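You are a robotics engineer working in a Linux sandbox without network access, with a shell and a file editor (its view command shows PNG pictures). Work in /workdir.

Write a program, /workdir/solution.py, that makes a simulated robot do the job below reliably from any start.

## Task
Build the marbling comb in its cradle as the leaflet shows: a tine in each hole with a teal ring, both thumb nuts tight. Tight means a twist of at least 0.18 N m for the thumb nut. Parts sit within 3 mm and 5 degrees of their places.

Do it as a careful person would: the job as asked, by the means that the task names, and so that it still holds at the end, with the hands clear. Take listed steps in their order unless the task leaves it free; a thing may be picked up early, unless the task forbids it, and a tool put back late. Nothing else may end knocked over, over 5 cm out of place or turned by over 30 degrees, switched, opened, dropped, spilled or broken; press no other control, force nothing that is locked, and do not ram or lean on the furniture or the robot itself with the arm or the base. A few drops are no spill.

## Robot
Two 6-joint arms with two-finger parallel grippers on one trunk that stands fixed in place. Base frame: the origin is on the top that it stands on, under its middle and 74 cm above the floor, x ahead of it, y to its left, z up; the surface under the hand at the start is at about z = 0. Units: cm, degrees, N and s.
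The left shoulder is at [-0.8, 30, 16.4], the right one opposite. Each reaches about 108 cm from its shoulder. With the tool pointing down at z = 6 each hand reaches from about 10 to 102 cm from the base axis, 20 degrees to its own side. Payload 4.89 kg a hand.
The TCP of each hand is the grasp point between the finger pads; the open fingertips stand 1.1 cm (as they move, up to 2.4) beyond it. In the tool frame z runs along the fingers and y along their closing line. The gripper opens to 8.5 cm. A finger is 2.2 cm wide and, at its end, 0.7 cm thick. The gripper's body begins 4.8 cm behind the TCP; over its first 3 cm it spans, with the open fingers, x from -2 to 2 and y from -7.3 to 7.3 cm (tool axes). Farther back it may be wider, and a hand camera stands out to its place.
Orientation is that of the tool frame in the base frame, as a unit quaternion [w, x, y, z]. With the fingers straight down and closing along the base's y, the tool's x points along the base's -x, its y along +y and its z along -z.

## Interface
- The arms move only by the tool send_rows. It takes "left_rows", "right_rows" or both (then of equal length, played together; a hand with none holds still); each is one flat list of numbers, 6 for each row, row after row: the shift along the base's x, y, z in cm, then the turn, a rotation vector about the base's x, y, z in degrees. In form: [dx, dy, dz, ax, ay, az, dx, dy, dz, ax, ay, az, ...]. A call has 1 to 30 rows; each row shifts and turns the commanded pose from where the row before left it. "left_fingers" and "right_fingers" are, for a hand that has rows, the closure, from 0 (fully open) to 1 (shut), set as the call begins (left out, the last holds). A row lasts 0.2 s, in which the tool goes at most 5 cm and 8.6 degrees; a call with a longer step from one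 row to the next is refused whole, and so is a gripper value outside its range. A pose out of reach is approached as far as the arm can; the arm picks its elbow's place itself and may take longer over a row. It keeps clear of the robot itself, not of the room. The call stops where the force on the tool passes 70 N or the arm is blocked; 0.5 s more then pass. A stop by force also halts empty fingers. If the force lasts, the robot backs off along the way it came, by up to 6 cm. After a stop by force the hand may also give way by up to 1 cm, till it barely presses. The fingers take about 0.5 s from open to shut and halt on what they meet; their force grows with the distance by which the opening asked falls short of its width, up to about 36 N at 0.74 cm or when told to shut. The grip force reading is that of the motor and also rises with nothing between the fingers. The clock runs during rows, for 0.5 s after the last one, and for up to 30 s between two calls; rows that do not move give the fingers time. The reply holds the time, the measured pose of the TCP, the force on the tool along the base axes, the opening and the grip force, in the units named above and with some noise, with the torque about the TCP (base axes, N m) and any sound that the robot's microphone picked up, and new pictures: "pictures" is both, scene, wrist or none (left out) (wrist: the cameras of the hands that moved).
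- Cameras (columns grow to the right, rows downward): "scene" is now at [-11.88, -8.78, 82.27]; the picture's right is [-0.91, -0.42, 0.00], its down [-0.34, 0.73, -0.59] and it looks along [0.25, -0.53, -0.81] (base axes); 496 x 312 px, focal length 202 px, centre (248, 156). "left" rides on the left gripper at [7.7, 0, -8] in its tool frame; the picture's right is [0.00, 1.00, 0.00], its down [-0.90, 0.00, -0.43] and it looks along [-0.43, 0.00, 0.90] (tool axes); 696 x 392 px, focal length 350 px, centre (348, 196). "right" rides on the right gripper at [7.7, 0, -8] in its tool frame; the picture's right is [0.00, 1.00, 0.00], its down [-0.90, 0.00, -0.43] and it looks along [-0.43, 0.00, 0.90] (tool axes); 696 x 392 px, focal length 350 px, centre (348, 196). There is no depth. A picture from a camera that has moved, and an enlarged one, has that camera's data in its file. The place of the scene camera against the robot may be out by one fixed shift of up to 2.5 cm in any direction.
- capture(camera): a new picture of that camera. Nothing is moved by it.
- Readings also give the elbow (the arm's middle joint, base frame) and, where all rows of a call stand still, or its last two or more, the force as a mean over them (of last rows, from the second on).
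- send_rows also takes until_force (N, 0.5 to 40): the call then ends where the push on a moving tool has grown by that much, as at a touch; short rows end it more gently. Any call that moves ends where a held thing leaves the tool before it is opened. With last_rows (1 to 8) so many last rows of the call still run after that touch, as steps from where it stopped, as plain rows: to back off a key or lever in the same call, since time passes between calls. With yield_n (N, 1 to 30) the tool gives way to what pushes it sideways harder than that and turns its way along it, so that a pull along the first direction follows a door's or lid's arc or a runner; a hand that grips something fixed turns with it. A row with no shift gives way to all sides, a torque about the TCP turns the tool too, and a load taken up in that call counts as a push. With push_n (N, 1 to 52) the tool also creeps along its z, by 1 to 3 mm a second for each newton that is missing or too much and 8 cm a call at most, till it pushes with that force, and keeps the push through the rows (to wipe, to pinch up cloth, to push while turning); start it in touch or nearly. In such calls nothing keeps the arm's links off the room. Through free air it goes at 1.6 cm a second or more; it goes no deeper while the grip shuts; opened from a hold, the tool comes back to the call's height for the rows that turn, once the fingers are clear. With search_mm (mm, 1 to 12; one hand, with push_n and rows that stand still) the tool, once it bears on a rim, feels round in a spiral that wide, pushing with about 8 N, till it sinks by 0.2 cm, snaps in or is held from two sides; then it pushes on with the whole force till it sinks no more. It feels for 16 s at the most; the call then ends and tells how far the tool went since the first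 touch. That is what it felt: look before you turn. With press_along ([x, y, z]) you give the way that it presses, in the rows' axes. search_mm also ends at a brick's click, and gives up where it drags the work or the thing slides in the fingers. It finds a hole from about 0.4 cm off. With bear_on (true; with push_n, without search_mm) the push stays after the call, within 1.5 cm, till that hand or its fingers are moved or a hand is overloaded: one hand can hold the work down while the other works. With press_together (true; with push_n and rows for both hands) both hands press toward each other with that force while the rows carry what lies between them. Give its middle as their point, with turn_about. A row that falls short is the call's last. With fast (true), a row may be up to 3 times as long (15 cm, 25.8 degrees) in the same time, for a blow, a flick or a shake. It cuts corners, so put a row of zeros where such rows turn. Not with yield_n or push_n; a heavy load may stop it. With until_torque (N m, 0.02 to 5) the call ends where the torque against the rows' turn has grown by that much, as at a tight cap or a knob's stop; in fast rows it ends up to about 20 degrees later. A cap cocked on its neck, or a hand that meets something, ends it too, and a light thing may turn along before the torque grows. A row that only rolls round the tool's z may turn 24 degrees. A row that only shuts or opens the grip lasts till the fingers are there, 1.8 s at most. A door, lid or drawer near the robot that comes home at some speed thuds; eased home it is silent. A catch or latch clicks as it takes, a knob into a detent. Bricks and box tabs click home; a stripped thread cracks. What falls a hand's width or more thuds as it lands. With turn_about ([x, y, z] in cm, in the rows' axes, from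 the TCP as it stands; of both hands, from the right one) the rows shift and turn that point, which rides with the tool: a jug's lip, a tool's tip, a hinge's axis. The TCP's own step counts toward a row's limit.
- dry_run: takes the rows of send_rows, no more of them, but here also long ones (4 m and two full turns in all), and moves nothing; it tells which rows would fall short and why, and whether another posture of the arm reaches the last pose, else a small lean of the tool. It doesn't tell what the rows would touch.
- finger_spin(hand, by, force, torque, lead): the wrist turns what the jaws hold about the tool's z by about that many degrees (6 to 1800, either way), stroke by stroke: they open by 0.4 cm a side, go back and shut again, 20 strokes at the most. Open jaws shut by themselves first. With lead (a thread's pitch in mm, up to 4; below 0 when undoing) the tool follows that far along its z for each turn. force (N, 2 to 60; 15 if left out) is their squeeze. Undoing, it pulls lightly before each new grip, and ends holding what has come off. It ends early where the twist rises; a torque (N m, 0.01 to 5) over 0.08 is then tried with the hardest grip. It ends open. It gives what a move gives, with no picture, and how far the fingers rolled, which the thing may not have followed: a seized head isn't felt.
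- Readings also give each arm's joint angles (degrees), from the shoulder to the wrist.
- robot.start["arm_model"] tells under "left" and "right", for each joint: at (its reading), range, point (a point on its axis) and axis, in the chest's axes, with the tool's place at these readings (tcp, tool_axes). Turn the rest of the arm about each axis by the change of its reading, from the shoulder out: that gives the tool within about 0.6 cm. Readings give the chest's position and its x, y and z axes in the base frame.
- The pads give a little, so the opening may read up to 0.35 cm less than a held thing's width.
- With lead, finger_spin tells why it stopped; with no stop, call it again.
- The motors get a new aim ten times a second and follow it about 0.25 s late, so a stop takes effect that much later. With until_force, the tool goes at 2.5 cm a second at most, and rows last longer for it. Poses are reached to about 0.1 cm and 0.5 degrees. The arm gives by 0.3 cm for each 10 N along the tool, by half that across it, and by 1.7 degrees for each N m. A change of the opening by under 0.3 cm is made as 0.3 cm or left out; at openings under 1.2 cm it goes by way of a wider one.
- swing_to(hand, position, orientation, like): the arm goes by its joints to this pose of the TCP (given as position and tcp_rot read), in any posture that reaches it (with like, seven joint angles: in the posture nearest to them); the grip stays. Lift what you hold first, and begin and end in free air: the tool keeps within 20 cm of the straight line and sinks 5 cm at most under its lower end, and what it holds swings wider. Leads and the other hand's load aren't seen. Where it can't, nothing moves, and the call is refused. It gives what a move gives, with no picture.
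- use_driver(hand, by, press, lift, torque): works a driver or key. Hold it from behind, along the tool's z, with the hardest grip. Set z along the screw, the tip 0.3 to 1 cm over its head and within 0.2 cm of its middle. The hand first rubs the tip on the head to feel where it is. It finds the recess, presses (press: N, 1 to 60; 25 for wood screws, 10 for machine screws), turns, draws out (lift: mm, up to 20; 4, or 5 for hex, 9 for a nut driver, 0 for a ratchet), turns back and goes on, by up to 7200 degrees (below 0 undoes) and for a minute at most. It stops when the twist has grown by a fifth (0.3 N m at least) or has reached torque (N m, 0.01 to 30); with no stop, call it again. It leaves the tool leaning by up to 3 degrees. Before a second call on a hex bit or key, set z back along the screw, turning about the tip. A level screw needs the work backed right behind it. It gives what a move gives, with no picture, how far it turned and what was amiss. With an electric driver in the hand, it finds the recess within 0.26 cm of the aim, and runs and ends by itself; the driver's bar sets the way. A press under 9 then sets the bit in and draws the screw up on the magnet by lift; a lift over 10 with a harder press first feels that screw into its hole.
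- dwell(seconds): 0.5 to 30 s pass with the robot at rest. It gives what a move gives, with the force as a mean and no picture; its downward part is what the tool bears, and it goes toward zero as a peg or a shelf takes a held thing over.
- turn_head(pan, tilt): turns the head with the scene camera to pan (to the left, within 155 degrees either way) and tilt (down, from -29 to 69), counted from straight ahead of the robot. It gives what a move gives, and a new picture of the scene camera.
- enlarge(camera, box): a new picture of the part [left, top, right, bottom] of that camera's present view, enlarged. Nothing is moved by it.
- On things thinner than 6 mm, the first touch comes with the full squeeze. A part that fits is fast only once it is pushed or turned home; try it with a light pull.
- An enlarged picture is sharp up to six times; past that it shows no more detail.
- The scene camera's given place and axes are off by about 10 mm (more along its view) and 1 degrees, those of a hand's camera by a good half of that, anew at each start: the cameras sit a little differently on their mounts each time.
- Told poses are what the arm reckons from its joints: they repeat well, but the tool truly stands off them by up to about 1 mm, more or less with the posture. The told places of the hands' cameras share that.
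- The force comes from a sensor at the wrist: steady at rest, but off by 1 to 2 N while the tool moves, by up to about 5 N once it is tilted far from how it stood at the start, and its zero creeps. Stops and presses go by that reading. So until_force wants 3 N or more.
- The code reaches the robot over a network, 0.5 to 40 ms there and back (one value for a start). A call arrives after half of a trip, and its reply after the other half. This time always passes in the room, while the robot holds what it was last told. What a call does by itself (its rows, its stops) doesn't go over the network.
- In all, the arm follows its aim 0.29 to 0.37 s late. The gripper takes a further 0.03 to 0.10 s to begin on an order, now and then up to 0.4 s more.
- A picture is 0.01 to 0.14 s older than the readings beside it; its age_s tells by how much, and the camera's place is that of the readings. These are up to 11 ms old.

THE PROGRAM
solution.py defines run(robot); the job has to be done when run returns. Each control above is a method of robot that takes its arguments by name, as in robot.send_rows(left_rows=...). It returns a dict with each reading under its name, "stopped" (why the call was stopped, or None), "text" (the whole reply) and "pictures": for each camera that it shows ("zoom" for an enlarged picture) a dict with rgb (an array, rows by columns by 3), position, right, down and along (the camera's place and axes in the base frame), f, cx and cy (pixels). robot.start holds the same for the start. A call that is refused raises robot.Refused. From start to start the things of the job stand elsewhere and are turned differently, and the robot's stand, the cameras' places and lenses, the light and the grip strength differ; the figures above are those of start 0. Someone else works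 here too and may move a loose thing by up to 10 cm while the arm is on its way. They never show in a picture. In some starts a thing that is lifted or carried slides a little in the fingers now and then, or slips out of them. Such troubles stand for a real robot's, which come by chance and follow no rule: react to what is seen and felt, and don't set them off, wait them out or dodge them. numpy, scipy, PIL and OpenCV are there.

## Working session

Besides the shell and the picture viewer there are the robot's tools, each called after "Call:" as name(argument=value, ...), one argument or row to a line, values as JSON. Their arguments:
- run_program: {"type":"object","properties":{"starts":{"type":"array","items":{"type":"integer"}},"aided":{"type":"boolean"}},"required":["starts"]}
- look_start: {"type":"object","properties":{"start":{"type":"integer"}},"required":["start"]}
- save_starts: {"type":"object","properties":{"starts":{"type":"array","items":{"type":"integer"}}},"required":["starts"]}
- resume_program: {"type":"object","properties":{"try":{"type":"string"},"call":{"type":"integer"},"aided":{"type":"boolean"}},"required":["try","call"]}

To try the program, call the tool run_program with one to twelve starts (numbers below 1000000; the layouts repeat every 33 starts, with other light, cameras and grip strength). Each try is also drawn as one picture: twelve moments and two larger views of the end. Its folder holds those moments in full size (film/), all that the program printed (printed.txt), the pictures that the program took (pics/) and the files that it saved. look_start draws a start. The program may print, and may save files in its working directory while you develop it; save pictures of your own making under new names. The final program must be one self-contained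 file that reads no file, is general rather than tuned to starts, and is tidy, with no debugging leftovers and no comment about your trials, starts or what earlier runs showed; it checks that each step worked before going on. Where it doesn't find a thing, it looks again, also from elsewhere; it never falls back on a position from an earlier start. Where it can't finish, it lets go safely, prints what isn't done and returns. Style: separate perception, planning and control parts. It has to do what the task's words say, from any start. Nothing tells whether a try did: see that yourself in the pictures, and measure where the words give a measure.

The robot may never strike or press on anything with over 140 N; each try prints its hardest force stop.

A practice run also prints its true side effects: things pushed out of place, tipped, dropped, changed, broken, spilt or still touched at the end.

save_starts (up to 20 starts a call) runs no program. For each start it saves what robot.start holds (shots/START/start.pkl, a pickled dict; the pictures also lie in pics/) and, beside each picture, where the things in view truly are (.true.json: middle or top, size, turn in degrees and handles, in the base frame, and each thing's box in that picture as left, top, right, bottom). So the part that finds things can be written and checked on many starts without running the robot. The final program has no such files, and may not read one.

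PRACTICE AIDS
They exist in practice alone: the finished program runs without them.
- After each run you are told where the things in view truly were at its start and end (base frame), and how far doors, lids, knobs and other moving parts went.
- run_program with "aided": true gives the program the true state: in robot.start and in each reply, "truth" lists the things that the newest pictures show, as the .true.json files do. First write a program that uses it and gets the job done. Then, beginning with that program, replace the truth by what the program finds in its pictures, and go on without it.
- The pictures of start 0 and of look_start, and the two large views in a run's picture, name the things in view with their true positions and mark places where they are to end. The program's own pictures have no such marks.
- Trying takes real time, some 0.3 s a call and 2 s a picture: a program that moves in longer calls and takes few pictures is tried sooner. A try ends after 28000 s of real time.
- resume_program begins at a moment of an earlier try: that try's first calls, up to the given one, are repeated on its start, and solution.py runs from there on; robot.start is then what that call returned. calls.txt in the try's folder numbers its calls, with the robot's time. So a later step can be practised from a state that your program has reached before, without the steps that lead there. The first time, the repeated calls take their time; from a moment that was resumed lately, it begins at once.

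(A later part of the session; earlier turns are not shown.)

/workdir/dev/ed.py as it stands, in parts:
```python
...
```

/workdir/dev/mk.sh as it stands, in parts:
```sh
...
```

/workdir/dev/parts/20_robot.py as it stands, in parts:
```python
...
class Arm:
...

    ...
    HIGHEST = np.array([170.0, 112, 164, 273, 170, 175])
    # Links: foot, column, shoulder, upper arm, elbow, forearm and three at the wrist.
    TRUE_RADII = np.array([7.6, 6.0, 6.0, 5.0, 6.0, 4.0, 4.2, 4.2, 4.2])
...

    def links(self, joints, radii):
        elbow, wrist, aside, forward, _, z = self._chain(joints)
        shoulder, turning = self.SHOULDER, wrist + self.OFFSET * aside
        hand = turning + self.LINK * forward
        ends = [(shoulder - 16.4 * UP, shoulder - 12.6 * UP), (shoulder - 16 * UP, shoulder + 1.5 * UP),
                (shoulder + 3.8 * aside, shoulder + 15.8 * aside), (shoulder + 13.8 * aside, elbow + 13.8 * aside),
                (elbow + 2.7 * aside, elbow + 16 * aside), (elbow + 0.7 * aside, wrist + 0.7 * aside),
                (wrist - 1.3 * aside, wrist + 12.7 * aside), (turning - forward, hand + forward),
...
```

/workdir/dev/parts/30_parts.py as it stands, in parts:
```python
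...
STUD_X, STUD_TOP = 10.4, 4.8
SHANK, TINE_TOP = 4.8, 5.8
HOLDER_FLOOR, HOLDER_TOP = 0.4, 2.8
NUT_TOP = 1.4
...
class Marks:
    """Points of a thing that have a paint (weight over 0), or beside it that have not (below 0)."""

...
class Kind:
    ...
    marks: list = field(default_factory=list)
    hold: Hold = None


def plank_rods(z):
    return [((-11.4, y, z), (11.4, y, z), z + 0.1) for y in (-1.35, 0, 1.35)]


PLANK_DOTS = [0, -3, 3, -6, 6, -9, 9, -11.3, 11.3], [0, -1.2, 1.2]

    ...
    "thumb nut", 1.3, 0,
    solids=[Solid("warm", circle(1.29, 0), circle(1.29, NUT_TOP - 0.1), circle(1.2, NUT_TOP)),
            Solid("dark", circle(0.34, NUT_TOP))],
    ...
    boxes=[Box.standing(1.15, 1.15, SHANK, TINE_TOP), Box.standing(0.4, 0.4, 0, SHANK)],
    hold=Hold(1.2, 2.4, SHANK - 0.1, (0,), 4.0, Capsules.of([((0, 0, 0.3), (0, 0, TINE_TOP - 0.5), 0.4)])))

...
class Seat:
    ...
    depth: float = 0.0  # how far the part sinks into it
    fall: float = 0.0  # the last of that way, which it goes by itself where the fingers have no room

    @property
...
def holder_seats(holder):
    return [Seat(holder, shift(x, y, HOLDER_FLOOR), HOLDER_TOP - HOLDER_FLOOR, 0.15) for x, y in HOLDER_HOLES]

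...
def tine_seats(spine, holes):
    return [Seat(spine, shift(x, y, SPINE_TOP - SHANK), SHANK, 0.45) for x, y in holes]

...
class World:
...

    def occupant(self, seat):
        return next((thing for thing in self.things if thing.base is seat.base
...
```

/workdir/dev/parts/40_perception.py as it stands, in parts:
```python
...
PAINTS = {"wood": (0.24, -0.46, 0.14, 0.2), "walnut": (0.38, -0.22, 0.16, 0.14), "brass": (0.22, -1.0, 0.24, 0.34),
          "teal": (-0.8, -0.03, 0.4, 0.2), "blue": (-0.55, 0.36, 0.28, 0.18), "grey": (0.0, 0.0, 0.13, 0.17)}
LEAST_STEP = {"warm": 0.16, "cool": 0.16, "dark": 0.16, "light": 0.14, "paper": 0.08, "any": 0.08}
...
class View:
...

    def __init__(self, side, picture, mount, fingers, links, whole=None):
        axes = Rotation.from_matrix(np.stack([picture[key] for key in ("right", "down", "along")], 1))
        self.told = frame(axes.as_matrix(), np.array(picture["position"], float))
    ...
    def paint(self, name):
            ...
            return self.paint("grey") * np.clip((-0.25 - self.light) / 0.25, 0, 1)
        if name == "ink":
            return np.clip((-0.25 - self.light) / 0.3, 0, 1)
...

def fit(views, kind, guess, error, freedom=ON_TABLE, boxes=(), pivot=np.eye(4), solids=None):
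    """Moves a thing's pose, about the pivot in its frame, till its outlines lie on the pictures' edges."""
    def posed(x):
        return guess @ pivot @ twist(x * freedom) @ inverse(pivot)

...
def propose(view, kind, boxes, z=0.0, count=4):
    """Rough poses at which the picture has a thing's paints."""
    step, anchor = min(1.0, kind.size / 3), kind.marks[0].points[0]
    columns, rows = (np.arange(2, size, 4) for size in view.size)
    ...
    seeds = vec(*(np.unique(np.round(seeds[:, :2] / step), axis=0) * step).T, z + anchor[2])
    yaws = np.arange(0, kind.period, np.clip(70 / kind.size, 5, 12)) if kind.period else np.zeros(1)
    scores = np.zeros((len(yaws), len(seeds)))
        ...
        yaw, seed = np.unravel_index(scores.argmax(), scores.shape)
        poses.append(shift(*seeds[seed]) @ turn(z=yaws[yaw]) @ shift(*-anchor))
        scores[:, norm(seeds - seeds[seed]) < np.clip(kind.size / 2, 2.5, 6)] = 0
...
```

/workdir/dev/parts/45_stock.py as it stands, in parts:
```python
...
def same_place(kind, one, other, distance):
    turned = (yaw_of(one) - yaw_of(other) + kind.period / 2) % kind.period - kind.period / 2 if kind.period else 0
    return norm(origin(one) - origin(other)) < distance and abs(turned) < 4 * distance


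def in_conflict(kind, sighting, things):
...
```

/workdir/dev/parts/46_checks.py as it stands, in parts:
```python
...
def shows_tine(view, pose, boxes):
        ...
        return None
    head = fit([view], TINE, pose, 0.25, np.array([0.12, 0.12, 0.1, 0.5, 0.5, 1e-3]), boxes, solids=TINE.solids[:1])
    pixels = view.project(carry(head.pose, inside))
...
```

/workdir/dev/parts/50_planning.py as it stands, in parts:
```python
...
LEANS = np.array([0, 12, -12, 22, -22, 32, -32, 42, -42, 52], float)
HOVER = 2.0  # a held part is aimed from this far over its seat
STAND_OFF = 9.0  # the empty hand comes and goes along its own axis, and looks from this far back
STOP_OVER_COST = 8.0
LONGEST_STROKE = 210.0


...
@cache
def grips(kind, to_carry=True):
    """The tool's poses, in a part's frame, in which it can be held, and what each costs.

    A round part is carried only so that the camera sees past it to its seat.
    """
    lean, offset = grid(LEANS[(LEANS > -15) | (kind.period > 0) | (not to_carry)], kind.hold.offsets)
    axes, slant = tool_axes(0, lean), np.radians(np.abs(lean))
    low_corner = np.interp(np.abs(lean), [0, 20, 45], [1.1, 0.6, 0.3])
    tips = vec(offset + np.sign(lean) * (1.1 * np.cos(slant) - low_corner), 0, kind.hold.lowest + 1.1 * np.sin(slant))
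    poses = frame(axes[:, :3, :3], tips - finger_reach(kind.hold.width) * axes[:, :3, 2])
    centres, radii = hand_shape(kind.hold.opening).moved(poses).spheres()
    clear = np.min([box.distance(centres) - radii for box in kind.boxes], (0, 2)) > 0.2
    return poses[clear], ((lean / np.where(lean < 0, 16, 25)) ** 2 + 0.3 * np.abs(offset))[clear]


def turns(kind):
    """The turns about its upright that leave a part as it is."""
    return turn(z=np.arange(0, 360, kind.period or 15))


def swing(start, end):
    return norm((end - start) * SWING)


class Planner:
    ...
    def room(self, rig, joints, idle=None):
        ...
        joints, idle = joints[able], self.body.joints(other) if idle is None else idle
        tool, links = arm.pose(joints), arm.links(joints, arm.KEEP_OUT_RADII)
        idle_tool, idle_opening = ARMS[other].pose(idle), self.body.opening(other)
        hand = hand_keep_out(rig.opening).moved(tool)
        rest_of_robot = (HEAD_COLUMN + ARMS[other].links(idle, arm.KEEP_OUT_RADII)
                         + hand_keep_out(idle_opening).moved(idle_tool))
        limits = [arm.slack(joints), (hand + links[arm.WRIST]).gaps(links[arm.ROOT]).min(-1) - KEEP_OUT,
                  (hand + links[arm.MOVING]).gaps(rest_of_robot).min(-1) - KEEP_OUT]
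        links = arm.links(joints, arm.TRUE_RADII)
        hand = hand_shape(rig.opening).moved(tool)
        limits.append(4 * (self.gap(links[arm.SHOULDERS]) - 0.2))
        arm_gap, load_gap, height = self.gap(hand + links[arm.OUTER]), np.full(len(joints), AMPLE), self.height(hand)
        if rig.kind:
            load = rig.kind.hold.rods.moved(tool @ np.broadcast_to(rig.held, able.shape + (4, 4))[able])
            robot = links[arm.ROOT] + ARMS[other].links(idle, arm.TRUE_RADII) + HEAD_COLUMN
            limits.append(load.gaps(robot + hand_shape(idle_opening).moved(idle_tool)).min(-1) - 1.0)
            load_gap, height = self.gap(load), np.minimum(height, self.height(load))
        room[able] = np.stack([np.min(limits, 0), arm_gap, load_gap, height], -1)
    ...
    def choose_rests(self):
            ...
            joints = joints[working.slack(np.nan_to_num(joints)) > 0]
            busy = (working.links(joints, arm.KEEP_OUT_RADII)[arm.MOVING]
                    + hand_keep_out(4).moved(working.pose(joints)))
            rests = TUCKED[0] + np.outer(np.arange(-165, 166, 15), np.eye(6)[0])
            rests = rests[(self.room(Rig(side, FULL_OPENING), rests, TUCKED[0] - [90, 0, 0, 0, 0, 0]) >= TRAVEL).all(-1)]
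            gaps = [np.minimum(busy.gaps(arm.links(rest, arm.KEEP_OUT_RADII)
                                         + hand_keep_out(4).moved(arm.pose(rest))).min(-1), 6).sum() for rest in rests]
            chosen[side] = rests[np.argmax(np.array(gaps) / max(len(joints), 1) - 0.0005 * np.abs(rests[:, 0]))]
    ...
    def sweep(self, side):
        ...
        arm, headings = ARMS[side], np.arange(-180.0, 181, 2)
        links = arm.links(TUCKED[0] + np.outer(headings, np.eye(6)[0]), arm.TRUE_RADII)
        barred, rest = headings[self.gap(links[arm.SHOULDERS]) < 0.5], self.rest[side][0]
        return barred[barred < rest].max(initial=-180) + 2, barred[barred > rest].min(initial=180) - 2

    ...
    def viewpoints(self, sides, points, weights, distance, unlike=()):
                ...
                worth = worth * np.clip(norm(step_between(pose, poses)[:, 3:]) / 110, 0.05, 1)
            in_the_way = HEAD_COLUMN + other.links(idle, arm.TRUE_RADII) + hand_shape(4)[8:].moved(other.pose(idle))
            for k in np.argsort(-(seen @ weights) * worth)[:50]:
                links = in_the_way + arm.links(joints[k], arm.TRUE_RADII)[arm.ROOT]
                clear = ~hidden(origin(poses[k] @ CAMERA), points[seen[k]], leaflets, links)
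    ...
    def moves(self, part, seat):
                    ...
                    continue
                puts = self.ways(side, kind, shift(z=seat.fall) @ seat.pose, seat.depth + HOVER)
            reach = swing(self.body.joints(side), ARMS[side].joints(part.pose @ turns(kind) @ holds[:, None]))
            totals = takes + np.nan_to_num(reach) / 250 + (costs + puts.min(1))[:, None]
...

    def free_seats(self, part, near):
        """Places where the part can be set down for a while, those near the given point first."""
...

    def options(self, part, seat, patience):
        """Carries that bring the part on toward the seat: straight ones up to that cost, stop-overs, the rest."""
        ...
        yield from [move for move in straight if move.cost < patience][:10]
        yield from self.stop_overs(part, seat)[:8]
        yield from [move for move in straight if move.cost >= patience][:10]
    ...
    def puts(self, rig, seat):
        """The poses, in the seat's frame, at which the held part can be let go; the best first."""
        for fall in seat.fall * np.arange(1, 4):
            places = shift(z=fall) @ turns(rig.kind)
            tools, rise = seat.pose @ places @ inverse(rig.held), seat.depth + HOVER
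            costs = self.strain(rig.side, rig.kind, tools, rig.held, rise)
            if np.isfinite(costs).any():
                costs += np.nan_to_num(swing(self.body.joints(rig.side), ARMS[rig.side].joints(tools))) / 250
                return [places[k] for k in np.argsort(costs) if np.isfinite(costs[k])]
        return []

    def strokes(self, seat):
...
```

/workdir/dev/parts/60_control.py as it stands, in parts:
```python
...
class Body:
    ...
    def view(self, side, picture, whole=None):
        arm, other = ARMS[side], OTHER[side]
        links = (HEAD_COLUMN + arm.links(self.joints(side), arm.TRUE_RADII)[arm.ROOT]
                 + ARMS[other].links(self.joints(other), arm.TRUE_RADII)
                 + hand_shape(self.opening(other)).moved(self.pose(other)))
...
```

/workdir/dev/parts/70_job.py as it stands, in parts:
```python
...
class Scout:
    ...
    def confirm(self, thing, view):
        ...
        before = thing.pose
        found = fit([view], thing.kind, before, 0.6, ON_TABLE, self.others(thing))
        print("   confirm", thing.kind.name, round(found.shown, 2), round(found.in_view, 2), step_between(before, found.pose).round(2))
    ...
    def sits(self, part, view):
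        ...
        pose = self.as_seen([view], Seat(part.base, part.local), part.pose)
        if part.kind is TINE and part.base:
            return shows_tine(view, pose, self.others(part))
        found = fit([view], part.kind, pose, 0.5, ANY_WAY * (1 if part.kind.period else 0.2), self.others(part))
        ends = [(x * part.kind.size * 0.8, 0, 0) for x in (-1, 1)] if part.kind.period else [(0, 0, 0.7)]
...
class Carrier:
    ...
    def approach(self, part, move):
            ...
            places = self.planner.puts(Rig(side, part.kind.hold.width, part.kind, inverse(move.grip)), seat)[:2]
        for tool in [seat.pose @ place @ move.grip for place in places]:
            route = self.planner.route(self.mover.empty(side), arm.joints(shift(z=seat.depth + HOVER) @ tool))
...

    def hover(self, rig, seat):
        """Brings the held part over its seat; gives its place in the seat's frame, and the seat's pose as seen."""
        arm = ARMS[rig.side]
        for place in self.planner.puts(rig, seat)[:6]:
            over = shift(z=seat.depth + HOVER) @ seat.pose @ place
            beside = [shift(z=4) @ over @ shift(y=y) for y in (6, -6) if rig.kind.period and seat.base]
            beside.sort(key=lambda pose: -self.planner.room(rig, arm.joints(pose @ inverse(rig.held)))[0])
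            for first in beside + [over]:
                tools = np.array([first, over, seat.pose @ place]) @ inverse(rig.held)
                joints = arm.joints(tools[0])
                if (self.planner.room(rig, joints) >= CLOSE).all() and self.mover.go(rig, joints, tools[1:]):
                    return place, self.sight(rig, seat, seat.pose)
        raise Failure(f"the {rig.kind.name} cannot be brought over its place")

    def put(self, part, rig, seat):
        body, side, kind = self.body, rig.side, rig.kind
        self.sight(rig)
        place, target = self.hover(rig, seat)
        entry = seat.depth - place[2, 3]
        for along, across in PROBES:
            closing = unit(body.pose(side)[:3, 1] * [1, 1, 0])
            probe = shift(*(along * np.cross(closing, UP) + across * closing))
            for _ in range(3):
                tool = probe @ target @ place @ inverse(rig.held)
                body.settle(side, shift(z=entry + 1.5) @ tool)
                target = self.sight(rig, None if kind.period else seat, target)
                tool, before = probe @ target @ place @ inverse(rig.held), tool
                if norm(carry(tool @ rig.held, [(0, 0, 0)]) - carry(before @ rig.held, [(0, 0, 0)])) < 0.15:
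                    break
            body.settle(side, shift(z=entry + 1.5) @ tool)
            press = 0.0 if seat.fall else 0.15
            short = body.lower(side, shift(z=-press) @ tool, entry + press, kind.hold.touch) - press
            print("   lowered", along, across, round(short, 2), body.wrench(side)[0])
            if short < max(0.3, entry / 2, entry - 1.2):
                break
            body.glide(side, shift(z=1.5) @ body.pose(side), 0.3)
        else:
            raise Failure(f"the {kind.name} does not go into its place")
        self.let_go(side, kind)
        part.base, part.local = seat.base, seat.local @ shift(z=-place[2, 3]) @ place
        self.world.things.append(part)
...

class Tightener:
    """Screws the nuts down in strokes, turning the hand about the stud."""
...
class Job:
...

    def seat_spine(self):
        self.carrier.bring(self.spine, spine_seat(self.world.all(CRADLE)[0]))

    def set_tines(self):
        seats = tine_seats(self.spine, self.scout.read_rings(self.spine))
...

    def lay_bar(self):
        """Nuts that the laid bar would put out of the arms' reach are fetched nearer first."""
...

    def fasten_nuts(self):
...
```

```bash
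cd /workdir/dev; cat > e1.py <<'E'
from ed import *
sub('20_robot.py',
(cut('20_robot.py','    # Links: foot, column','\n    def __init__'),
'''    # Links: foot, column, shoulder, its bulge, upper arm, elbow, forearm and three at the wrist.
    SOLID = np.array([9.5, 6.3, 7.3, 7.8, 5.0, 6.9, 3.8, 5.4, 3.9, 4.3])  # radii at which they bump into things
    VISIBLE = np.array([7.6, 6.0, 6.0, 5.0, 5.0, 6.0, 4.0, 4.2, 4.2, 4.2])
    ROOT, MOVING, WRIST, SHOULDERS, OUTER = slice(0, 5), slice(2, None), slice(7, None), slice(2, 4), slice(4, None)
'''),
('''    def links(self, joints, radii):
        elbow, wrist, aside, forward, _, z = self._chain(joints)
        shoulder, turning = self.SHOULDER, wrist + self.OFFSET * aside
        hand = turning + self.LINK * forward
''','''    def links(self, joints, radii=SOLID):
        elbow, wrist, aside, forward, _, z = self._chain(joints)
        shoulder, turning = self.SHOULDER, wrist + self.OFFSET * aside
        hand, root, along = turning + self.LINK * forward, shoulder + 13.8 * aside, unit(elbow - shoulder)
'''),
('''(shoulder + 3.8 * aside, shoulder + 15.8 * aside), (shoulder + 13.8 * aside, elbow + 13.8 * aside),
''','''(shoulder + 3.8 * aside, shoulder + 15.8 * aside), (root - along, root + 3 * along),
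                (root, elbow + 13.8 * aside),
'''))
sub('60_control.py',('arm.links(self.joints(side), arm.TRUE_RADII)','arm.links(self.joints(side), arm.VISIBLE)'),('self.joints(other), arm.TRUE_RADII)','self.joints(other), arm.VISIBLE)'))
sub('30_parts.py',
('''    hold: Hold = None

''','''    hold: Hold = None
    rest: np.ndarray = field(default_factory=shift)  # its pose as it lies on the table

    def headings(self, step):
        """The ways that it can be turned as it lies on the table."""
        return np.arange(0, 360 if tilt_of(self.rest) > 1 else self.period or step, step)

'''),
('''    """Points of a thing that have a paint''','''    """Points of a thing at rest that have a paint'''),
('''circle(1.29, 0), circle(1.29, NUT_TOP - 0.1), circle(1.2, NUT_TOP)),''','''circle(1.21, 0.35), circle(1.3, 0.45), circle(1.3, NUT_TOP - 0.1), circle(1.21, NUT_TOP)),'''),
('''    hold=Hold(1.2, 2.4, SHANK - 0.1, (0,), 4.0, Capsules.of([((0, 0, 0.3), (0, 0, TINE_TOP - 0.5), 0.4)])))''',
'''    marks=[Marks("metal", dots([-0.25, 0.25], [-0.3, 0.3], 1.0), 0.5), Marks("metal", dots(np.arange(1, 5, 0.5), [0], 0.4), 0.5),
           Marks("metal", dots([1.5, 2.5, 3.5, 4.5], [-0.9, 0.9], 0.3), -0.6),
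           Marks("metal", np.concatenate([dots([-0.3, 0.3], [-1.3, 1.3], 0.6), dots([-1.3, 6.0], [0], 0.4)]), -0.4)],
    hold=Hold(1.2, 2.4, SHANK - 0.1, (0,), 4.0, Capsules.of([((0, 0, 0.3), (0, 0, HEAD), 0.4)])),
    rest=shift(z=0.655) @ turn(y=LYING_TILT - 90) @ turn(z=180) @ shift(z=-HEAD))'''),
('''SHANK, TINE_TOP = 4.8, 5.8
''','''SHANK, HEAD, TINE_TOP = 4.8, 5.3, 5.8
LYING_TILT = 6.5  # of a tine that lies on its tip and its head
'''),
('''    fall: float = 0.0  # the last of that way, which it goes by itself where the fingers have no room
''','''    falls: tuple = (0.0,)  # the last of that way, which it may go by itself where the fingers have no room
'''),
('HOLDER_TOP - HOLDER_FLOOR, 0.15) for x, y in HOLDER_HOLES]','HOLDER_TOP - HOLDER_FLOOR, (0.15, 0.45))\n            for x, y in HOLDER_HOLES]'),
('SHANK, 0.45) for x, y','SHANK, (0.45, 0.95, 1.35)) for x, y'),
)
sub('40_perception.py',
('''def fit(views, kind, guess, error, freedom=ON_TABLE, boxes=(), pivot=np.eye(4), solids=None):
    """Moves a thing's pose, about the pivot in its frame, till its outlines lie on the pictures' edges."""
    def posed(x):
''','''def fit(views, kind, guess, error, freedom=ON_TABLE, boxes=(), pivot=None, solids=None):
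    """Moves a thing's pose till its outlines lie on the pictures' edges.

    The freedoms are those of the pivot, a frame in the thing's own; if none is given, of the table under it.
    """
    pivot = inverse(kind.rest) if pivot is None else pivot
    if not kind.period and abs((guess @ pivot)[:3, 2] @ guess[:3, 2]) > 0.99:
        freedom = freedom * [1, 1, 1, 1, 1, 1e-3]

    def posed(x):
'''),
('yaws = np.arange(0, kind.period, np.clip(70 / kind.size, 5, 12)) if kind.period else np.zeros(1)','yaws = kind.headings(np.clip(70 / kind.size, 5, 10))'),
('step, anchor = min(1.0, kind.size / 3), ','step, anchor = 0.3 if kind is TINE else min(1.0, kind.size / 3), '),
('@ shift(*-anchor))','@ shift(*-anchor) @ kind.rest)'),
)
sub('46_checks.py',('boxes, solids=TINE.solids[:1])','boxes, shift(), TINE.solids[:1])'))
sub('50_planning.py',
(cut('50_planning.py','@cache\ndef grips','def turns'),'''@cache
def grips(kind, to_carry=True):
    """The tool's poses, in a part's frame, in which it can be held, and what each costs.

    A round part is carried only so that the camera sees past it to its seat.  A tine can also be
    held by the very corner of the pads, which leaves the fingers clear of the table as it lies.
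    """
    lean, offset = grid(LEANS[(LEANS > -15) | (kind.period > 0) | (not to_carry)], kind.hold.offsets)
    slant, low_corner = np.radians(np.abs(lean)), np.interp(np.abs(lean), [0, 20, 45], [1.1, 0.6, 0.3])
    tips = vec(offset + np.sign(lean) * (1.1 * np.cos(slant) - low_corner), 0, kind.hold.lowest + 1.1 * np.sin(slant))
    poses = shift(*tips.T) @ tool_axes(0, lean)
    costs = (lean / np.where(lean < 0, 16, 25)) ** 2 + 0.3 * np.abs(offset)
    if kind is TINE:
        slant = np.radians(90 - LYING_TILT - CORNER_LEANS)
        tips = shift(1.1 - CORNER_BITE / 2 / np.sin(slant), 0, CORNER_BITE / 2 / np.cos(slant))
        poses = np.concatenate([poses, shift(z=HEAD) @ tool_axes(0, CORNER_LEANS) @ tips])
        costs = np.concatenate([costs, 2 + ((CORNER_LEANS - 34) / 20) ** 2])
    poses = poses @ shift(z=-finger_reach(kind.hold.width))
    centres, radii = hand_shape(kind.hold.opening).moved(poses).spheres()
    clear = np.min([box.distance(centres) - radii for box in kind.boxes], (0, 2)) > 0.2
    return poses[clear], costs[clear]


'''),
('HOVER = 2.0','CORNER_LEANS, CORNER_BITE = np.array([24.0, 34, 44]), 0.52  # and how far under a lying head\'s middle the pads reach\nHOVER = 2.0'),
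('tool, links = arm.pose(joints), arm.links(joints, arm.KEEP_OUT_RADII)','tool, links = arm.pose(joints), arm.links(joints)'),
('''        rest_of_robot = (HEAD_COLUMN + ARMS[other].links(idle, arm.KEEP_OUT_RADII)
                         + hand_keep_out(idle_opening).moved(idle_tool))
''','''        beside = HEAD_COLUMN + ARMS[other].links(idle)
        rest_of_robot = beside + hand_keep_out(idle_opening).moved(idle_tool)
'''),
('''        links = arm.links(joints, arm.TRUE_RADII)
        hand = hand_shape(rig.opening).moved(tool)
        limits.append(4 * (self.gap(links[arm.SHOULDERS]) - 0.2))
        arm_gap, load_gap, height = self.gap(hand + links[arm.OUTER]), np.full(len(joints), AMPLE), self.height(hand)
''','''        hand = hand_shape(rig.opening).moved(tool)
        limits.append(10 * (self.gap(links[arm.SHOULDERS]) - 0.15))
        arm_gap = np.minimum(self.gap(hand), self.gap(links[arm.OUTER]) - 0.8)
        load_gap, height = np.full(len(joints), AMPLE), self.height(hand)
'''),
('''            robot = links[arm.ROOT] + ARMS[other].links(idle, arm.TRUE_RADII) + HEAD_COLUMN
            limits.append(load.gaps(robot + hand_shape(idle_opening).moved(idle_tool)).min(-1) - 1.0)
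''','''            robot = links[arm.ROOT] + beside + hand_shape(idle_opening).moved(idle_tool)
            limits.append(2 * (load.gaps(robot).min(-1) - 0.3))
'''),
('''            busy = (working.links(joints, arm.KEEP_OUT_RADII)[arm.MOVING]
                    + hand_keep_out(4).moved(working.pose(joints)))
''','''            busy = working.links(joints)[arm.MOVING] + hand_keep_out(4).moved(working.pose(joints))
'''),
('''busy.gaps(arm.links(rest, arm.KEEP_OUT_RADII)
                                         + hand_keep_out(4).moved(arm.pose(rest))).min(-1), 6).sum() for rest in rests]''',
'''busy.gaps(arm.links(rest) + hand_keep_out(4).moved(arm.pose(rest))).min(-1), 6).sum()
                    for rest in rests]'''),
('np.eye(6)[0]), arm.TRUE_RADII)\n        barred, rest = headings[self.gap(links[arm.SHOULDERS]) < 0.5], self.rest[side][0]\n        return barred[barred < rest].max(initial=-180) + 2, barred[barred > rest].min(initial=180) - 2',
 'np.eye(6)[0]))\n        barred, rest = headings[self.gap(links[arm.SHOULDERS]) < 0.3], self.rest[side][0]\n        return barred[barred < rest].max(initial=-180) - 3, barred[barred > rest].min(initial=180) + 3'),
('other.links(idle, arm.TRUE_RADII)','other.links(idle, arm.VISIBLE)'),('arm.links(joints[k], arm.TRUE_RADII)','arm.links(joints[k], arm.VISIBLE)'),
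('''                puts = self.ways(side, kind, shift(z=seat.fall) @ seat.pose, seat.depth + HOVER)
''','''                puts = np.min([self.ways(side, kind, shift(z=fall) @ seat.pose, seat.depth + HOVER) + fall / 2
                               for fall in seat.falls], 0)
'''),
(cut('50_planning.py','    def free_seats','    def options'),'''    def can_take(self, part):
        """Whether a hand can take the part up without much strain."""
        with self.world.supposing(without=[part]):
            return any((self.ways(side, part.kind, part.pose, lift_for(part)).min(1) + grips(part.kind)[1]).min()
                       < STOP_OVER_COST for side in SIDES)

    def free_seats(self, part, near):
        """Places where the part can be set down for a while: in a holder, then on the table near that point."""
        kind, bare = part.kind, self.world.bare
        seats = [seat for holder in self.world.all(HOLDER) if kind is TINE for seat in holder_seats(holder)]
        middles, headings = bare[(bare[:, :2] % 3 == 0).all(1)], kind.headings(30)
        middles = middles[np.argsort(norm(middles - near))]
        place, heading = grid(range(len(middles)), headings)
        poses, rods = flat(*middles[place, :2].T, heading), kind.hold.rods.moved(kind.rest)
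        patch = dots(*(np.arange(axis.min() - 2, axis.max() + 2.1) for axis in np.concatenate([rods.a, rods.b]).T[:2]), 0)
        poses = poses[np.isin(np.round(carry(poses, patch)) @ [1000, 1, 0], bare @ [1000, 1, 0]).mean(1) > 0.95]
        centres, radii = rods.moved(poses).spheres()
        poses = poses[np.min([box.distance(centres) - radii for box in self.world.boxes(but=[part])], (0, 2)) > 2.5]
        poses = np.concatenate([poses[:8], poses[8:][np.random.default_rng(0).permutation(len(poses[8:][:400]))]])
        return ([seat for seat in seats if not self.world.occupant(seat)]
                + [Seat(None, pose @ kind.rest, falls=(0.0, 0.2)) for pose in poses[:70]])

    def stop_overs(self, part, seats, built=()):
        """Carries to places from which the part can go on to each of the seats, once those parts are built in."""
        found, gone = [], [thing for thing in self.world.things if thing.kind in [part.kind for part in built]]
        ahead = origin(seats[0].pose)
        near = ahead + 20 * unit(MIDDLE - ahead)
        for count, stop in enumerate(self.free_seats(part, near)):
            with self.world.supposing(without=[part] + gone, added=built):
                onward = max(self.cost(Thing(part.kind, stop.local, stop.base), seat) for seat in seats)
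            if np.isfinite(onward):
                found += [Move(move.cost + onward, move.side, move.grip, stop) for move in self.moves(part, stop)[:2]]
            if found and min(move.cost for move in found) < 2 * grips(part.kind)[1][-1] * (part.kind is TINE) + 3 + 0.2 * count:
                break
        return sorted(found, key=lambda move: move.cost)

'''),
('self.stop_overs(part, seat)[:8]','self.stop_overs(part, [seat])[:8]'),
('STOP_OVER_COST = 8.0\n','STOP_OVER_COST = 8.0\nMIDDLE = np.array([34.0, 0.0, 0.0])  # where both arms reach with ease\n'),
('''        """The poses, in the seat's frame, at which the held part can be let go; the best first."""
        for fall in seat.fall * np.arange(1, 4):
            places = shift(z=fall) @ turns(rig.kind)
            tools, rise = seat.pose @ places @ inverse(rig.held), seat.depth + HOVER
            costs = self.strain(rig.side, rig.kind, tools, rig.held, rise)
            if np.isfinite(costs).any():
                costs += np.nan_to_num(swing(self.body.joints(rig.side), ARMS[rig.side].joints(tools))) / 250
                return [places[k] for k in np.argsort(costs) if np.isfinite(costs[k])]
        return []
''','''        """How the held part can be turned in the seat, and from what height it is let go; the best first."""
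        turned, fall = grid(range(len(turns(rig.kind))), seat.falls)
        turned = turns(rig.kind)[turned]
        tools = shift(z=fall) @ seat.pose @ turned @ inverse(rig.held)
        costs = (self.strain(rig.side, rig.kind, tools, rig.held, seat.depth + HOVER) + fall
                 + np.nan_to_num(swing(self.body.joints(rig.side), ARMS[rig.side].joints(tools))) / 250)
        return [(turned[k], fall[k]) for k in np.argsort(costs) if np.isfinite(costs[k])]
'''),
)
E
python3 e1.py; sh build.sh
python3 - <<'E'
s=open('/workdir/dev/t9.py').read()
i=s.index("    sp=w.all(SPINE)[0]; bring")
s=s[:i]+'''    cr=w.all(CRADLE)[0]; S=Thing(SPINE,spine_seat(cr).local,cr); Bb=Thing(BAR,bar_seat(S).local,S)
    for kind,seats,built in ((BAR,[bar_seat(S)],[S]),(NUT,nut_seats(S),[S,Bb]),(TINE,tine_seats(S,[HOLES[0],HOLES[-1]]),[S])):
        for part in w.all(kind):
            with w.supposing(without=[t for t in w.things if t.kind in [x.kind for x in built]],added=built): ok=p.can_take(part)
            if ok: continue
            m=p.stop_overs(part,seats,built)
            if not m: out.append('NOFERRY '+kind.name); continue
            m=m[0]; out.append(f"ferry-{kind.name[-3:]}:{m.side[0]}{lean(m.grip)}/{m.cost:.1f}@{m.seat.pose[0,3]:.0f},{m.seat.pose[1,3]:.0f}"); part.base,part.local=m.seat.base,m.seat.local
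    sp=w.all(SPINE)[0]; bring(sp,spine_seat(w.all(CRADLE)[0]))
    seats=tine_seats(sp,[(x,.9*(-1)**k) for k,x in enumerate(np.arange(-7.5,8,3))])
    while seats:
        c,t,s=p.pairs([t for t in w.all(TINE) if t.base is not sp],seats)[0]; bring(t,s); seats=[x for x in seats if x is not s]
    bring(w.all(BAR)[0],bar_seat(sp))
    seats=sorted(nut_seats(sp), key=lambda seat: -min([s.cost for s in p.strokes(seat)], default=0))
    for k,seat in enumerate(seats):
        n=next(nut for _, nut, stud in p.pairs([n for n in w.all(NUT) if n.base is not sp], seats[k:]) if stud is seat)
        bring(n,seat); s=p.strokes(seat); out.append(f"stroke:{s[0].side[0]}{lean(s[0].grip)}/{s[0].arc:.0f}/{s[0].cost:.1f}" if s else 'NOSTROKE'); n.local=shift(z=-.53)@n.local
    s=p.strokes(seats[0]); out.append(f"stroke:{s[0].side[0]}{lean(s[0].grip)}/{s[0].arc:.0f}/{s[0].cost:.1f}" if s else 'NOSTROKE')
    print(r.split('start')[1],round(w.all(CRADLE)[0].pose[1,3]),[int(v[0]) for v in p.rest.values()],' '.join(out),f'{time.time()-t0:.0f}s',flush=True)
'''
s=s.replace("def lean(g): return round(np.degrees(np.arctan2((g[:3,2]@g[:3,0]*0+np.hypot(g[0,2],g[1,2]))*np.sign(-g[2,0]*-1 if False else -g[2,0]),-g[2,2])))","def lean(g): return round(np.degrees(np.arctan2(np.hypot(g[0,2],g[1,2])*np.sign(-g[2,0]),-g[2,2])))")
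open('/workdir/dev/t9.py','w').write(s)
E
(OMP_NUM_THREADS=1 timeout 560 python3 t9.py 0 2 > /tmp/a.txt 2>&1 & OMP_NUM_THREADS=1 timeout 560 python3 t9.py 1 2 > /tmp/b.txt 2>&1; wait); cat /tmp/a.txt /tmp/b.txt
```

```text
0 -46 [0, 120] ferry-bar:r0/9.6@30,-63 ferry-nut:r12/4.8@33,-15 ferry-ine:r34/6.8@27,-38 ine:l12/3.9 ine:l12/0.9 ine:l12/1.0 ine:l12/1.1 ine:l34/3.7 ine:r44/5.5 ine:r52/7.7 bar:r32/5.3> bar:l12/3.0 nut:l42/3.4 stroke:r52/45/8.5 nut:l0/0.8 stroke:l0/210/2.3 stroke:r52/30/11.9 11s
2 -41 [0, 120] ferry-bar:r22/4.0@30,-39 ferry-ine:r44/7.0@36,-35 ferry-ine:r34/6.8@36,-44 ferry-ine:r34/6.7@22,-12 ine:l12/3.2 ine:l0/0.7 ine:l0/0.8 ine:l12/0.9 ine:l34/3.6 ine:l34/3.7 ine:l34/3.7 bar:l22/2.0 nut:l32/2.3 stroke:r52/52/7.3 nut:l0/0.8 stroke:l12/210/1.8 stroke:l32/45/7.9 12s
4 -36 [0, 120] ine:l0/1.0 ine:l12/0.9 ine:l12/0.9 ine:r12/1.4 ine:l12/1.6 ine:r22/1.9 ine:r22/1.9 bar:r32/2.6 nut:l32/2.3 stroke:l22/98/6.5 nut:l0/0.7 stroke:l12/210/1.8 stroke:l22/98/6.5 10s
6 -41 [0, 120] ferry-nut:r12/3.6@30,-27 ferry-ine:r34/6.8@27,-38 ferry-ine:r34/7.1@35,-24 ferry-ine:r34/7.0@30,-13 ine:l12/3.2 ine:l0/0.7 ine:l0/0.8 ine:l12/0.9 ine:l34/3.7 ine:r34/3.8 ine:r34/3.9 bar:l22/2.1 nut:l32/2.1 stroke:r52/52/7.3 nut:l0/0.8 stroke:l12/210/1.8 stroke:l32/45/8.0 12s
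8 -41 [0, 120] ferry-bar:r0/2.8@36,-36 ferry-ine:r34/6.8@27,-35 ferry-ine:r44/8.0@27,-44 ferry-ine:r34/6.8@12,-32 ine:l12/3.1 ine:l0/0.7 ine:l0/0.8 ine:l12/0.9 ine:r34/3.6 ine:r34/3.7 ine:l44/4.3 bar:l22/2.0 nut:r42/4.1 stroke:r52/52/7.3 nut:l12/1.0 stroke:l12/210/1.8 stroke:l32/45/7.9 12s
10 -41 [0, 120] ferry-nut:r12/3.5@21,-21 ferry-ine:r34/6.8@27,-41 ferry-ine:r34/7.5@36,-19 ferry-ine:r34/6.9@30,-13 ine:l12/3.1 ine:l0/0.8 ine:l0/0.8 ine:l12/0.9 ine:l34/3.7 ine:r34/3.8 ine:r44/4.2 bar:l32/2.7 nut:l32/2.1 stroke:r52/52/7.3 nut:l0/0.7 stroke:l12/210/1.8 stroke:l32/45/7.9 11s
12 -41 [0, 120] ferry-nut:r12/3.5@21,-21 ferry-ine:r44/7.5@30,-41 ferry-ine:r34/6.8@36,-35 ferry-ine:r34/7.7@36,-19 ine:l12/3.2 ine:l0/0.7 ine:l0/0.8 ine:l12/0.9 ine:l34/3.7 ine:l44/4.0 ine:r44/4.2 bar:l22/2.2 nut:l32/2.1 stroke:r52/52/7.3 nut:l0/0.8 stroke:l12/210/1.8 stroke:l32/45/8.0 12s
14 -46 [0, 120] ferry-nut:r12/4.6@9,-18 ferry-ine:r44/7.0@27,-38 ferry-ine:r44/7.5@35,-21 ine:l12/4.1 ine:l12/0.9 ine:l12/1.0 ine:l12/1.1 ine:l34/3.7 ine:r34/3.8 ine:r52/6.1 bar:l32/5.4 nut:r42/3.3 stroke:r52/45/8.6 nut:l0/0.8 stroke:l12/158/2.4 stroke:l-42/38/11.8 10s
1 -41 [0, 120] ferry-ine:r34/7.0@27,-25 ferry-ine:r34/6.9@36,-32 ferry-ine:r34/6.8@36,-41 ine:l12/3.3 ine:l0/0.7 ine:l0/0.8 ine:l12/0.9 ine:l34/3.7 ine:r34/3.7 ine:r34/3.9 bar:r42/6.2 nut:l32/2.2 stroke:r52/52/7.3 nut:l0/0.8 stroke:l12/210/1.8 stroke:l32/45/8.0 10s
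3 -41 [0, 120] ferry-bar:r12/6.0@33,-57 ferry-nut:r12/3.5@15,-21 ferry-ine:r34/6.8@39,-35 ferry-ine:r34/7.0@39,-19 ferry-ine:r34/6.7@12,-32 ine:l12/2.8 ine:l0/0.8 ine:l0/0.8 ine:l12/0.9 ine:r34/3.6 ine:l34/3.7 ine:r34/3.9 bar:r42/4.4 nut:r32/2.1 stroke:r52/60/6.6 nut:l0/0.7 stroke:l12/210/1.8 stroke:l32/45/7.9 11s
5 -41 [0, 120] ferry-ine:r34/6.9@27,-38 ine:l12/3.0 ine:l0/0.8 ine:l0/0.8 ine:l12/0.9 ine:r44/3.6 ine:l34/3.7 ine:r52/6.1 bar:l22/2.0 nut:r32/2.5 stroke:r52/60/6.8 nut:l0/0.8 stroke:l12/210/1.8 stroke:l32/45/7.9 9s
7 -36 [0, 120] ferry-nut:r12/2.6@30,-27 ine:l12/1.1 ine:l12/0.9 ine:l12/0.9 ine:r12/1.4 ine:l12/1.5 ine:r22/1.8 ine:r22/1.8 bar:r42/4.3 nut:l22/1.3 stroke:l22/98/6.6 nut:l0/0.8 stroke:l12/210/1.8 stroke:l22/98/6.6 11s
9 -41 [0, 120] ferry-nut:r12/3.6@33,-27 ferry-ine:r34/6.7@22,-24 ferry-ine:r34/6.8@36,-38 ferry-ine:r34/7.0@30,-16 ine:l12/3.0 ine:l0/0.7 ine:l0/0.8 ine:l12/0.9 ine:l34/3.6 ine:l34/3.7 ine:r34/3.8 bar:r42/4.5 nut:l32/2.2 stroke:r52/60/6.7 nut:l0/0.8 stroke:l12/210/1.8 stroke:l32/45/7.9 12s
11 -41 [0, 120] ferry-nut:r12/3.6@30,-21 ferry-ine:r34/6.9@27,-32 ferry-ine:r44/7.4@25,-9 ferry-ine:r34/6.8@22,-12 ine:l12/2.9 ine:l0/0.8 ine:l0/0.8 ine:l12/1.0 ine:r34/3.7 ine:r34/3.8 ine:l44/3.9 bar:l22/2.1 nut:l32/2.1 stroke:r52/60/6.9 nut:l0/0.8 stroke:l12/210/1.8 stroke:l32/45/7.9 12s
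13 -41 [0, 120] ferry-nut:r42/8.6@3,-15 ferry-ine:r34/7.0@27,-25 ferry-ine:r34/7.0@30,-22 ferry-ine:r34/6.8@27,-41 ine:l12/2.9 ine:l0/0.7 ine:l0/0.7 ine:l12/0.9 ine:l34/3.7 ine:r34/3.9 ine:r34/3.9 bar:l32/2.6 nut:r32/2.1 stroke:r52/60/6.7 nut:l0/0.9 stroke:l12/210/1.8 stroke:l32/52/7.8 12s
23 20 [135, -75] ine:r0/0.7 ine:l0/0.8 ine:l12/0.9 ine:l12/0.9 ine:l0/1.1 ine:l0/1.2 ine:l0/1.2 bar:l0/0.4 nut:l0/0.8 stroke:l12/210/1.8 nut:l0/1.1 stroke:r12/210/1.8 stroke:l12/210/1.8 15s
```

```bash
cd /workdir/dev; cat > e2.py <<'E'
from ed import *
sub('40_perception.py',
('''        if name == "ink":''','''        if name == "metal":
            shades = np.clip(128 + 80 * self.light, 0, 255).astype(np.uint8)
            around = cv2.medianBlur(shades, int(1.8 * self.focal / self.pose[2, 3]) * 2 + 1)
            return self.paint("steel") * np.clip(np.abs(shades - around.astype(float)) / 16, 0, 1)
        if name == "ink":'''),
('"grey": (0.0, 0.0, 0.13, 0.17)}','"grey": (0.0, 0.0, 0.13, 0.17),\n          "steel": (0.0, 0.0, 0.2, 0.25)}'))
sub('45_stock.py',
('''    turned = (yaw_of(one) - yaw_of(other) + kind.period / 2) % kind.period - kind.period / 2 if kind.period else 0
    return norm(origin(one) - origin(other)) < distance and abs(turned) < 4 * distance
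''','''    turned = (yaw_of(one) - yaw_of(other) + kind.period / 2) % kind.period - kind.period / 2 if kind.period else 0
    axis = [(0, 0, 0), origin(kind.boxes[0].pose)]
    return norm(carry(one, axis) - carry(other, axis)).max() < distance and abs(turned) < 4 * distance
'''))
sub('70_job.py',
('''found = fit([view], thing.kind, before, 0.6, ON_TABLE''','''found = fit([view], thing.kind, before, 0.3 if thing.kind is TINE else 0.6, ON_TABLE'''),
('''        if part.kind is TINE and part.base:
            return shows_tine(view, pose, self.others(part))
''','''        if part.base is None:
            found = fit([view], part.kind, pose, 0.3 if part.kind is TINE else 0.6, ON_TABLE, self.others(part))
            print("   lies", round(found.shown, 2), round(found.in_view, 2), step_between(pose, found.pose).round(2))
            if found.worth > 0:
                part.put(found.pose)
            return found.worth > 0
        if part.kind is TINE:
            return shows_tine(view, pose, self.others(part))
'''),
('''self.others(part))
        ends =''','''self.others(part))
        ends ='''),
('''        for tool in [seat.pose @ place @ move.grip for place in places]:''','''        for tool in [shift(z=fall) @ seat.pose @ turned @ move.grip for turned, fall in places]:'''),
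(cut('70_job.py','    def hover','class Tightener'),'''    def hover(self, rig, seat):
        """Brings the held part over its seat; gives its turn and fall there, and the seat's pose as seen."""
        arm = ARMS[rig.side]
        for turned, fall in self.planner.puts(rig, seat)[:8]:
            down = shift(z=fall) @ seat.pose @ turned
            over = shift(z=seat.depth + HOVER) @ down
            beside = [shift(z=4) @ over @ shift(y=y) for y in (6, -6) if rig.kind.period and seat.base]
            beside.sort(key=lambda pose: -self.planner.room(rig, arm.joints(pose @ inverse(rig.held)))[0])
            for first in beside + [over]:
                tools = np.array([first, over, down]) @ inverse(rig.held)
                joints = arm.joints(tools[0])
                if (self.planner.room(rig, joints) >= CLOSE).all() and self.mover.go(rig, joints, tools[1:]):
                    return turned, fall, self.sight(rig, seat, seat.pose)
        raise Failure(f"the {rig.kind.name} cannot be brought over its place")

    def put(self, part, rig, seat):
        body, side, kind = self.body, rig.side, rig.kind
        self.sight(rig)
        turned, fall, target = self.hover(rig, seat)
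        entry = seat.depth - fall
        for along, across in PROBES:
            closing = unit(body.pose(side)[:3, 1] * [1, 1, 0])
            probe = shift(*(along * np.cross(closing, UP) + across * closing + fall * UP))
            for _ in range(3):
                tool = probe @ target @ turned @ inverse(rig.held)
                body.settle(side, shift(z=entry + 1.5) @ tool)
                target = self.sight(rig, None if kind.period else seat, target)
                tool, before = probe @ target @ turned @ inverse(rig.held), tool
                if norm(origin(tool @ rig.held) - origin(before @ rig.held)) < 0.15:
                    break
            body.settle(side, shift(z=entry + 1.5) @ tool)
            press = 0.0 if fall else 0.15
            short = body.lower(side, shift(z=-press) @ tool, entry + press, kind.hold.touch) - press
            print("   lowered", along, across, round(short, 2), body.wrench(side)[0])
            if short < max(0.3, entry / 2, entry - 1.2):
                break
            body.glide(side, shift(z=1.5) @ body.pose(side), 0.3)
        else:
            raise Failure(f"the {kind.name} does not go into its place")
        self.let_go(side, kind)
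        part.base, part.local = seat.base, seat.local @ turned
        self.world.things.append(part)
        if not self.scout.sits(part, body.look(side)):
            self.scout.find(part, [Seat(part.base, part.local)], origin(part.pose))


'''),
(cut('70_job.py','    def seat_spine','    def set_tines'),'''    def fetch_far_parts(self):
        """The comb will stand in the way of an arm's shoulder; parts out of reach by then are fetched first."""
        cradle = self.world.all(CRADLE)[0]
        spine = Thing(SPINE, spine_seat(cradle).local, cradle)
        bar = Thing(BAR, bar_seat(spine).local, spine)
        for kind, seats, built in ((BAR, [bar_seat(spine)], [spine]), (NUT, nut_seats(spine), [spine, bar]),
                                   (TINE, tine_seats(spine, [HOLES[0], HOLES[-1]]), [spine])):
            for part in self.world.all(kind):
                for _ in range(4):
                    with self.world.supposing_built(built):
                        if self.planner.can_take(part):
                            break
                    self.carrier.carry(part, self.planner.stop_overs(part, seats, built))

    def seat_spine(self):
        self.carrier.bring(self.spine, spine_seat(self.world.all(CRADLE)[0]))

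'''),
(cut('70_job.py','    def lay_bar','    def fasten_nuts'),'''    def lay_bar(self):
        self.carrier.bring(self.world.all(BAR)[0], bar_seat(self.spine))

'''),
('''("seat the spine", job.seat_spine), ("set the tines", job.set_tines),
             ("lay''','''("fetch the far parts", job.fetch_far_parts),
             ("seat the spine", job.seat_spine), ("set the tines", job.set_tines),
             ("lay'''),
)
sub('50_planning.py',
('''        found, gone = [], [thing for thing in self.world.things if thing.kind in [part.kind for part in built]]
        ahead = origin(seats[0].pose)
        near = ahead + 20 * unit(MIDDLE - ahead)
        for count, stop in enumerate(self.free_seats(part, near)):
            with self.world.supposing(without=[part] + gone, added=built):
''','''        found, ahead = [], origin(seats[0].pose)
        for count, stop in enumerate(self.free_seats(part, ahead + 20 * unit(MIDDLE - ahead))):
            with self.world.supposing(without=[part]), self.world.supposing_built(built):
'''))
sub('30_parts.py',('''    def occupant(self''','''    def supposing_built(self, parts):
        """The world with these parts in the place of those of their kinds."""
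        return self.supposing([thing for part in parts for thing in self.all(part.kind)], parts)

    def occupant(self'''))
E
python3 e2.py; sh mk.sh
```

```text
(no output)
```

Call:
run_program(
  starts=[2,7],
)

```text
start 2: the program ran to its end; ended at 72 s after 39 calls; force stops 0; side effects: none; picture: runs/025_start2/film.png
truly, at the start (base frame, cm): comb spine middle [27.7, -20.9, 2.4], turned -19.0 degrees; comb tine middle [29.5, -1.1, 3.3], turned -126.0 degrees; comb tine middle [30.4, -71.4, 3.3], turned -76.0 degrees; comb tine middle [31.5, -75.3, 3.3], turned -76.0 degrees; comb tine middle [32.7, -79.1, 3.3], turned -76.0 degrees; comb handle bar middle [17.2, -59.6, 1.8], turned -24.0 degrees; thumb nut middle [49.1, -12.3, 0.7], turned 134.0 degrees; thumb nut middle [35.8, -54.7, 0.7], turned -70.0 degrees; tine holder middle [31.6, -75.3, 1.4], turned -74.0 degrees; tine holder middle [27.0, -4.2, 1.4], turned -128.0 degrees; walnut bow tie middle [34.0, 9.5, 0.7], turned 8.0 degrees; walnut bow tie middle [28.5, 9.5, 0.7], turned 3.0 degrees; walnut bow tie middle [23.0, 9.5, 0.7], turned -6.0 degrees; walnut bow tie middle [17.5, 9.5, 0.7], turned 4.0 degrees; short frame bar middle [23.0, 19.1, 0.9], turned -3.0 degrees
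truly, at the end (base frame, cm): comb spine middle [27.7, -20.9, 2.4], turned -19.0 degrees; comb tine middle [29.5, -1.1, 3.3], turned -126.0 degrees; comb tine middle [27.0, -4.2, 3.3], turned -126.0 degrees; comb tine middle [24.5, -7.3, 3.3], turned -126.0 degrees; thumb nut middle [49.1, -12.3, 0.7], turned 134.0 degrees; frame leaflet middle [51.9, 45.0, 13.3], turned -90.0 degrees; short frame bar middle [23.0, 27.1, 0.9], turned 3.0 degrees; walnut bow tie middle [34.0, 9.5, 0.7], turned 8.0 degrees; short frame bar middle [23.0, 19.1, 0.9], turned -3.0 degrees; walnut bow tie middle [28.5, 9.5, 0.7], turned 3.0 degrees
[37] Stopped, as no hand can carry the handle bar. Not done: fetch the far parts, seat the spine, set the tines, lay the handle bar, fasten the nuts.
[39] END 72.1 cpu 19

start 7: the program ran to its end; ended at 1302 s after 814 calls; force stops 0; side effects: none; picture: runs/025_start7/film.png
truly, at the start (base frame, cm): comb spine middle [33.2, -44.5, 2.4], turned 111.0 degrees; comb tine middle [30.7, -63.1, 3.3], turned -105.0 degrees; comb tine middle [29.8, -67.0, 3.3], turned -105.0 degrees; comb tine middle [29.0, -70.9, 3.3], turned -105.0 degrees; comb handle bar middle [12.7, -70.7, 1.8], turned 128.0 degrees; thumb nut middle [37.6, -23.2, 0.7], turned 93.0 degrees; thumb nut middle [41.2, -68.5, 0.7], turned -62.0 degrees; tine holder middle [33.5, -8.7, 1.4], turned -82.0 degrees; comb leaflet middle [54.1, -27.6, 13.3], turned -89.0 degrees; tine holder middle [29.8, -67.0, 1.4], turned -103.0 degrees
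truly, at the end (base frame, cm): comb spine middle [20.5, -36.0, 7.2], turned 90.0 degrees; comb handle bar middle [20.4, -35.9, 9.0], turned -90.0 degrees; thumb nut middle [20.5, -46.4, 9.1], turned 65.0 degrees; thumb nut middle [20.5, -25.6, 9.1], turned -37.0 degrees; frame leaflet middle [51.9, 50.0, 13.3], turned -90.0 degrees; short frame bar middle [23.0, 32.1, 0.9], turned 3.0 degrees; short frame bar middle [23.0, 24.1, 0.9], turned -3.0 degrees
[814] END 1301.8 cpu 50
```

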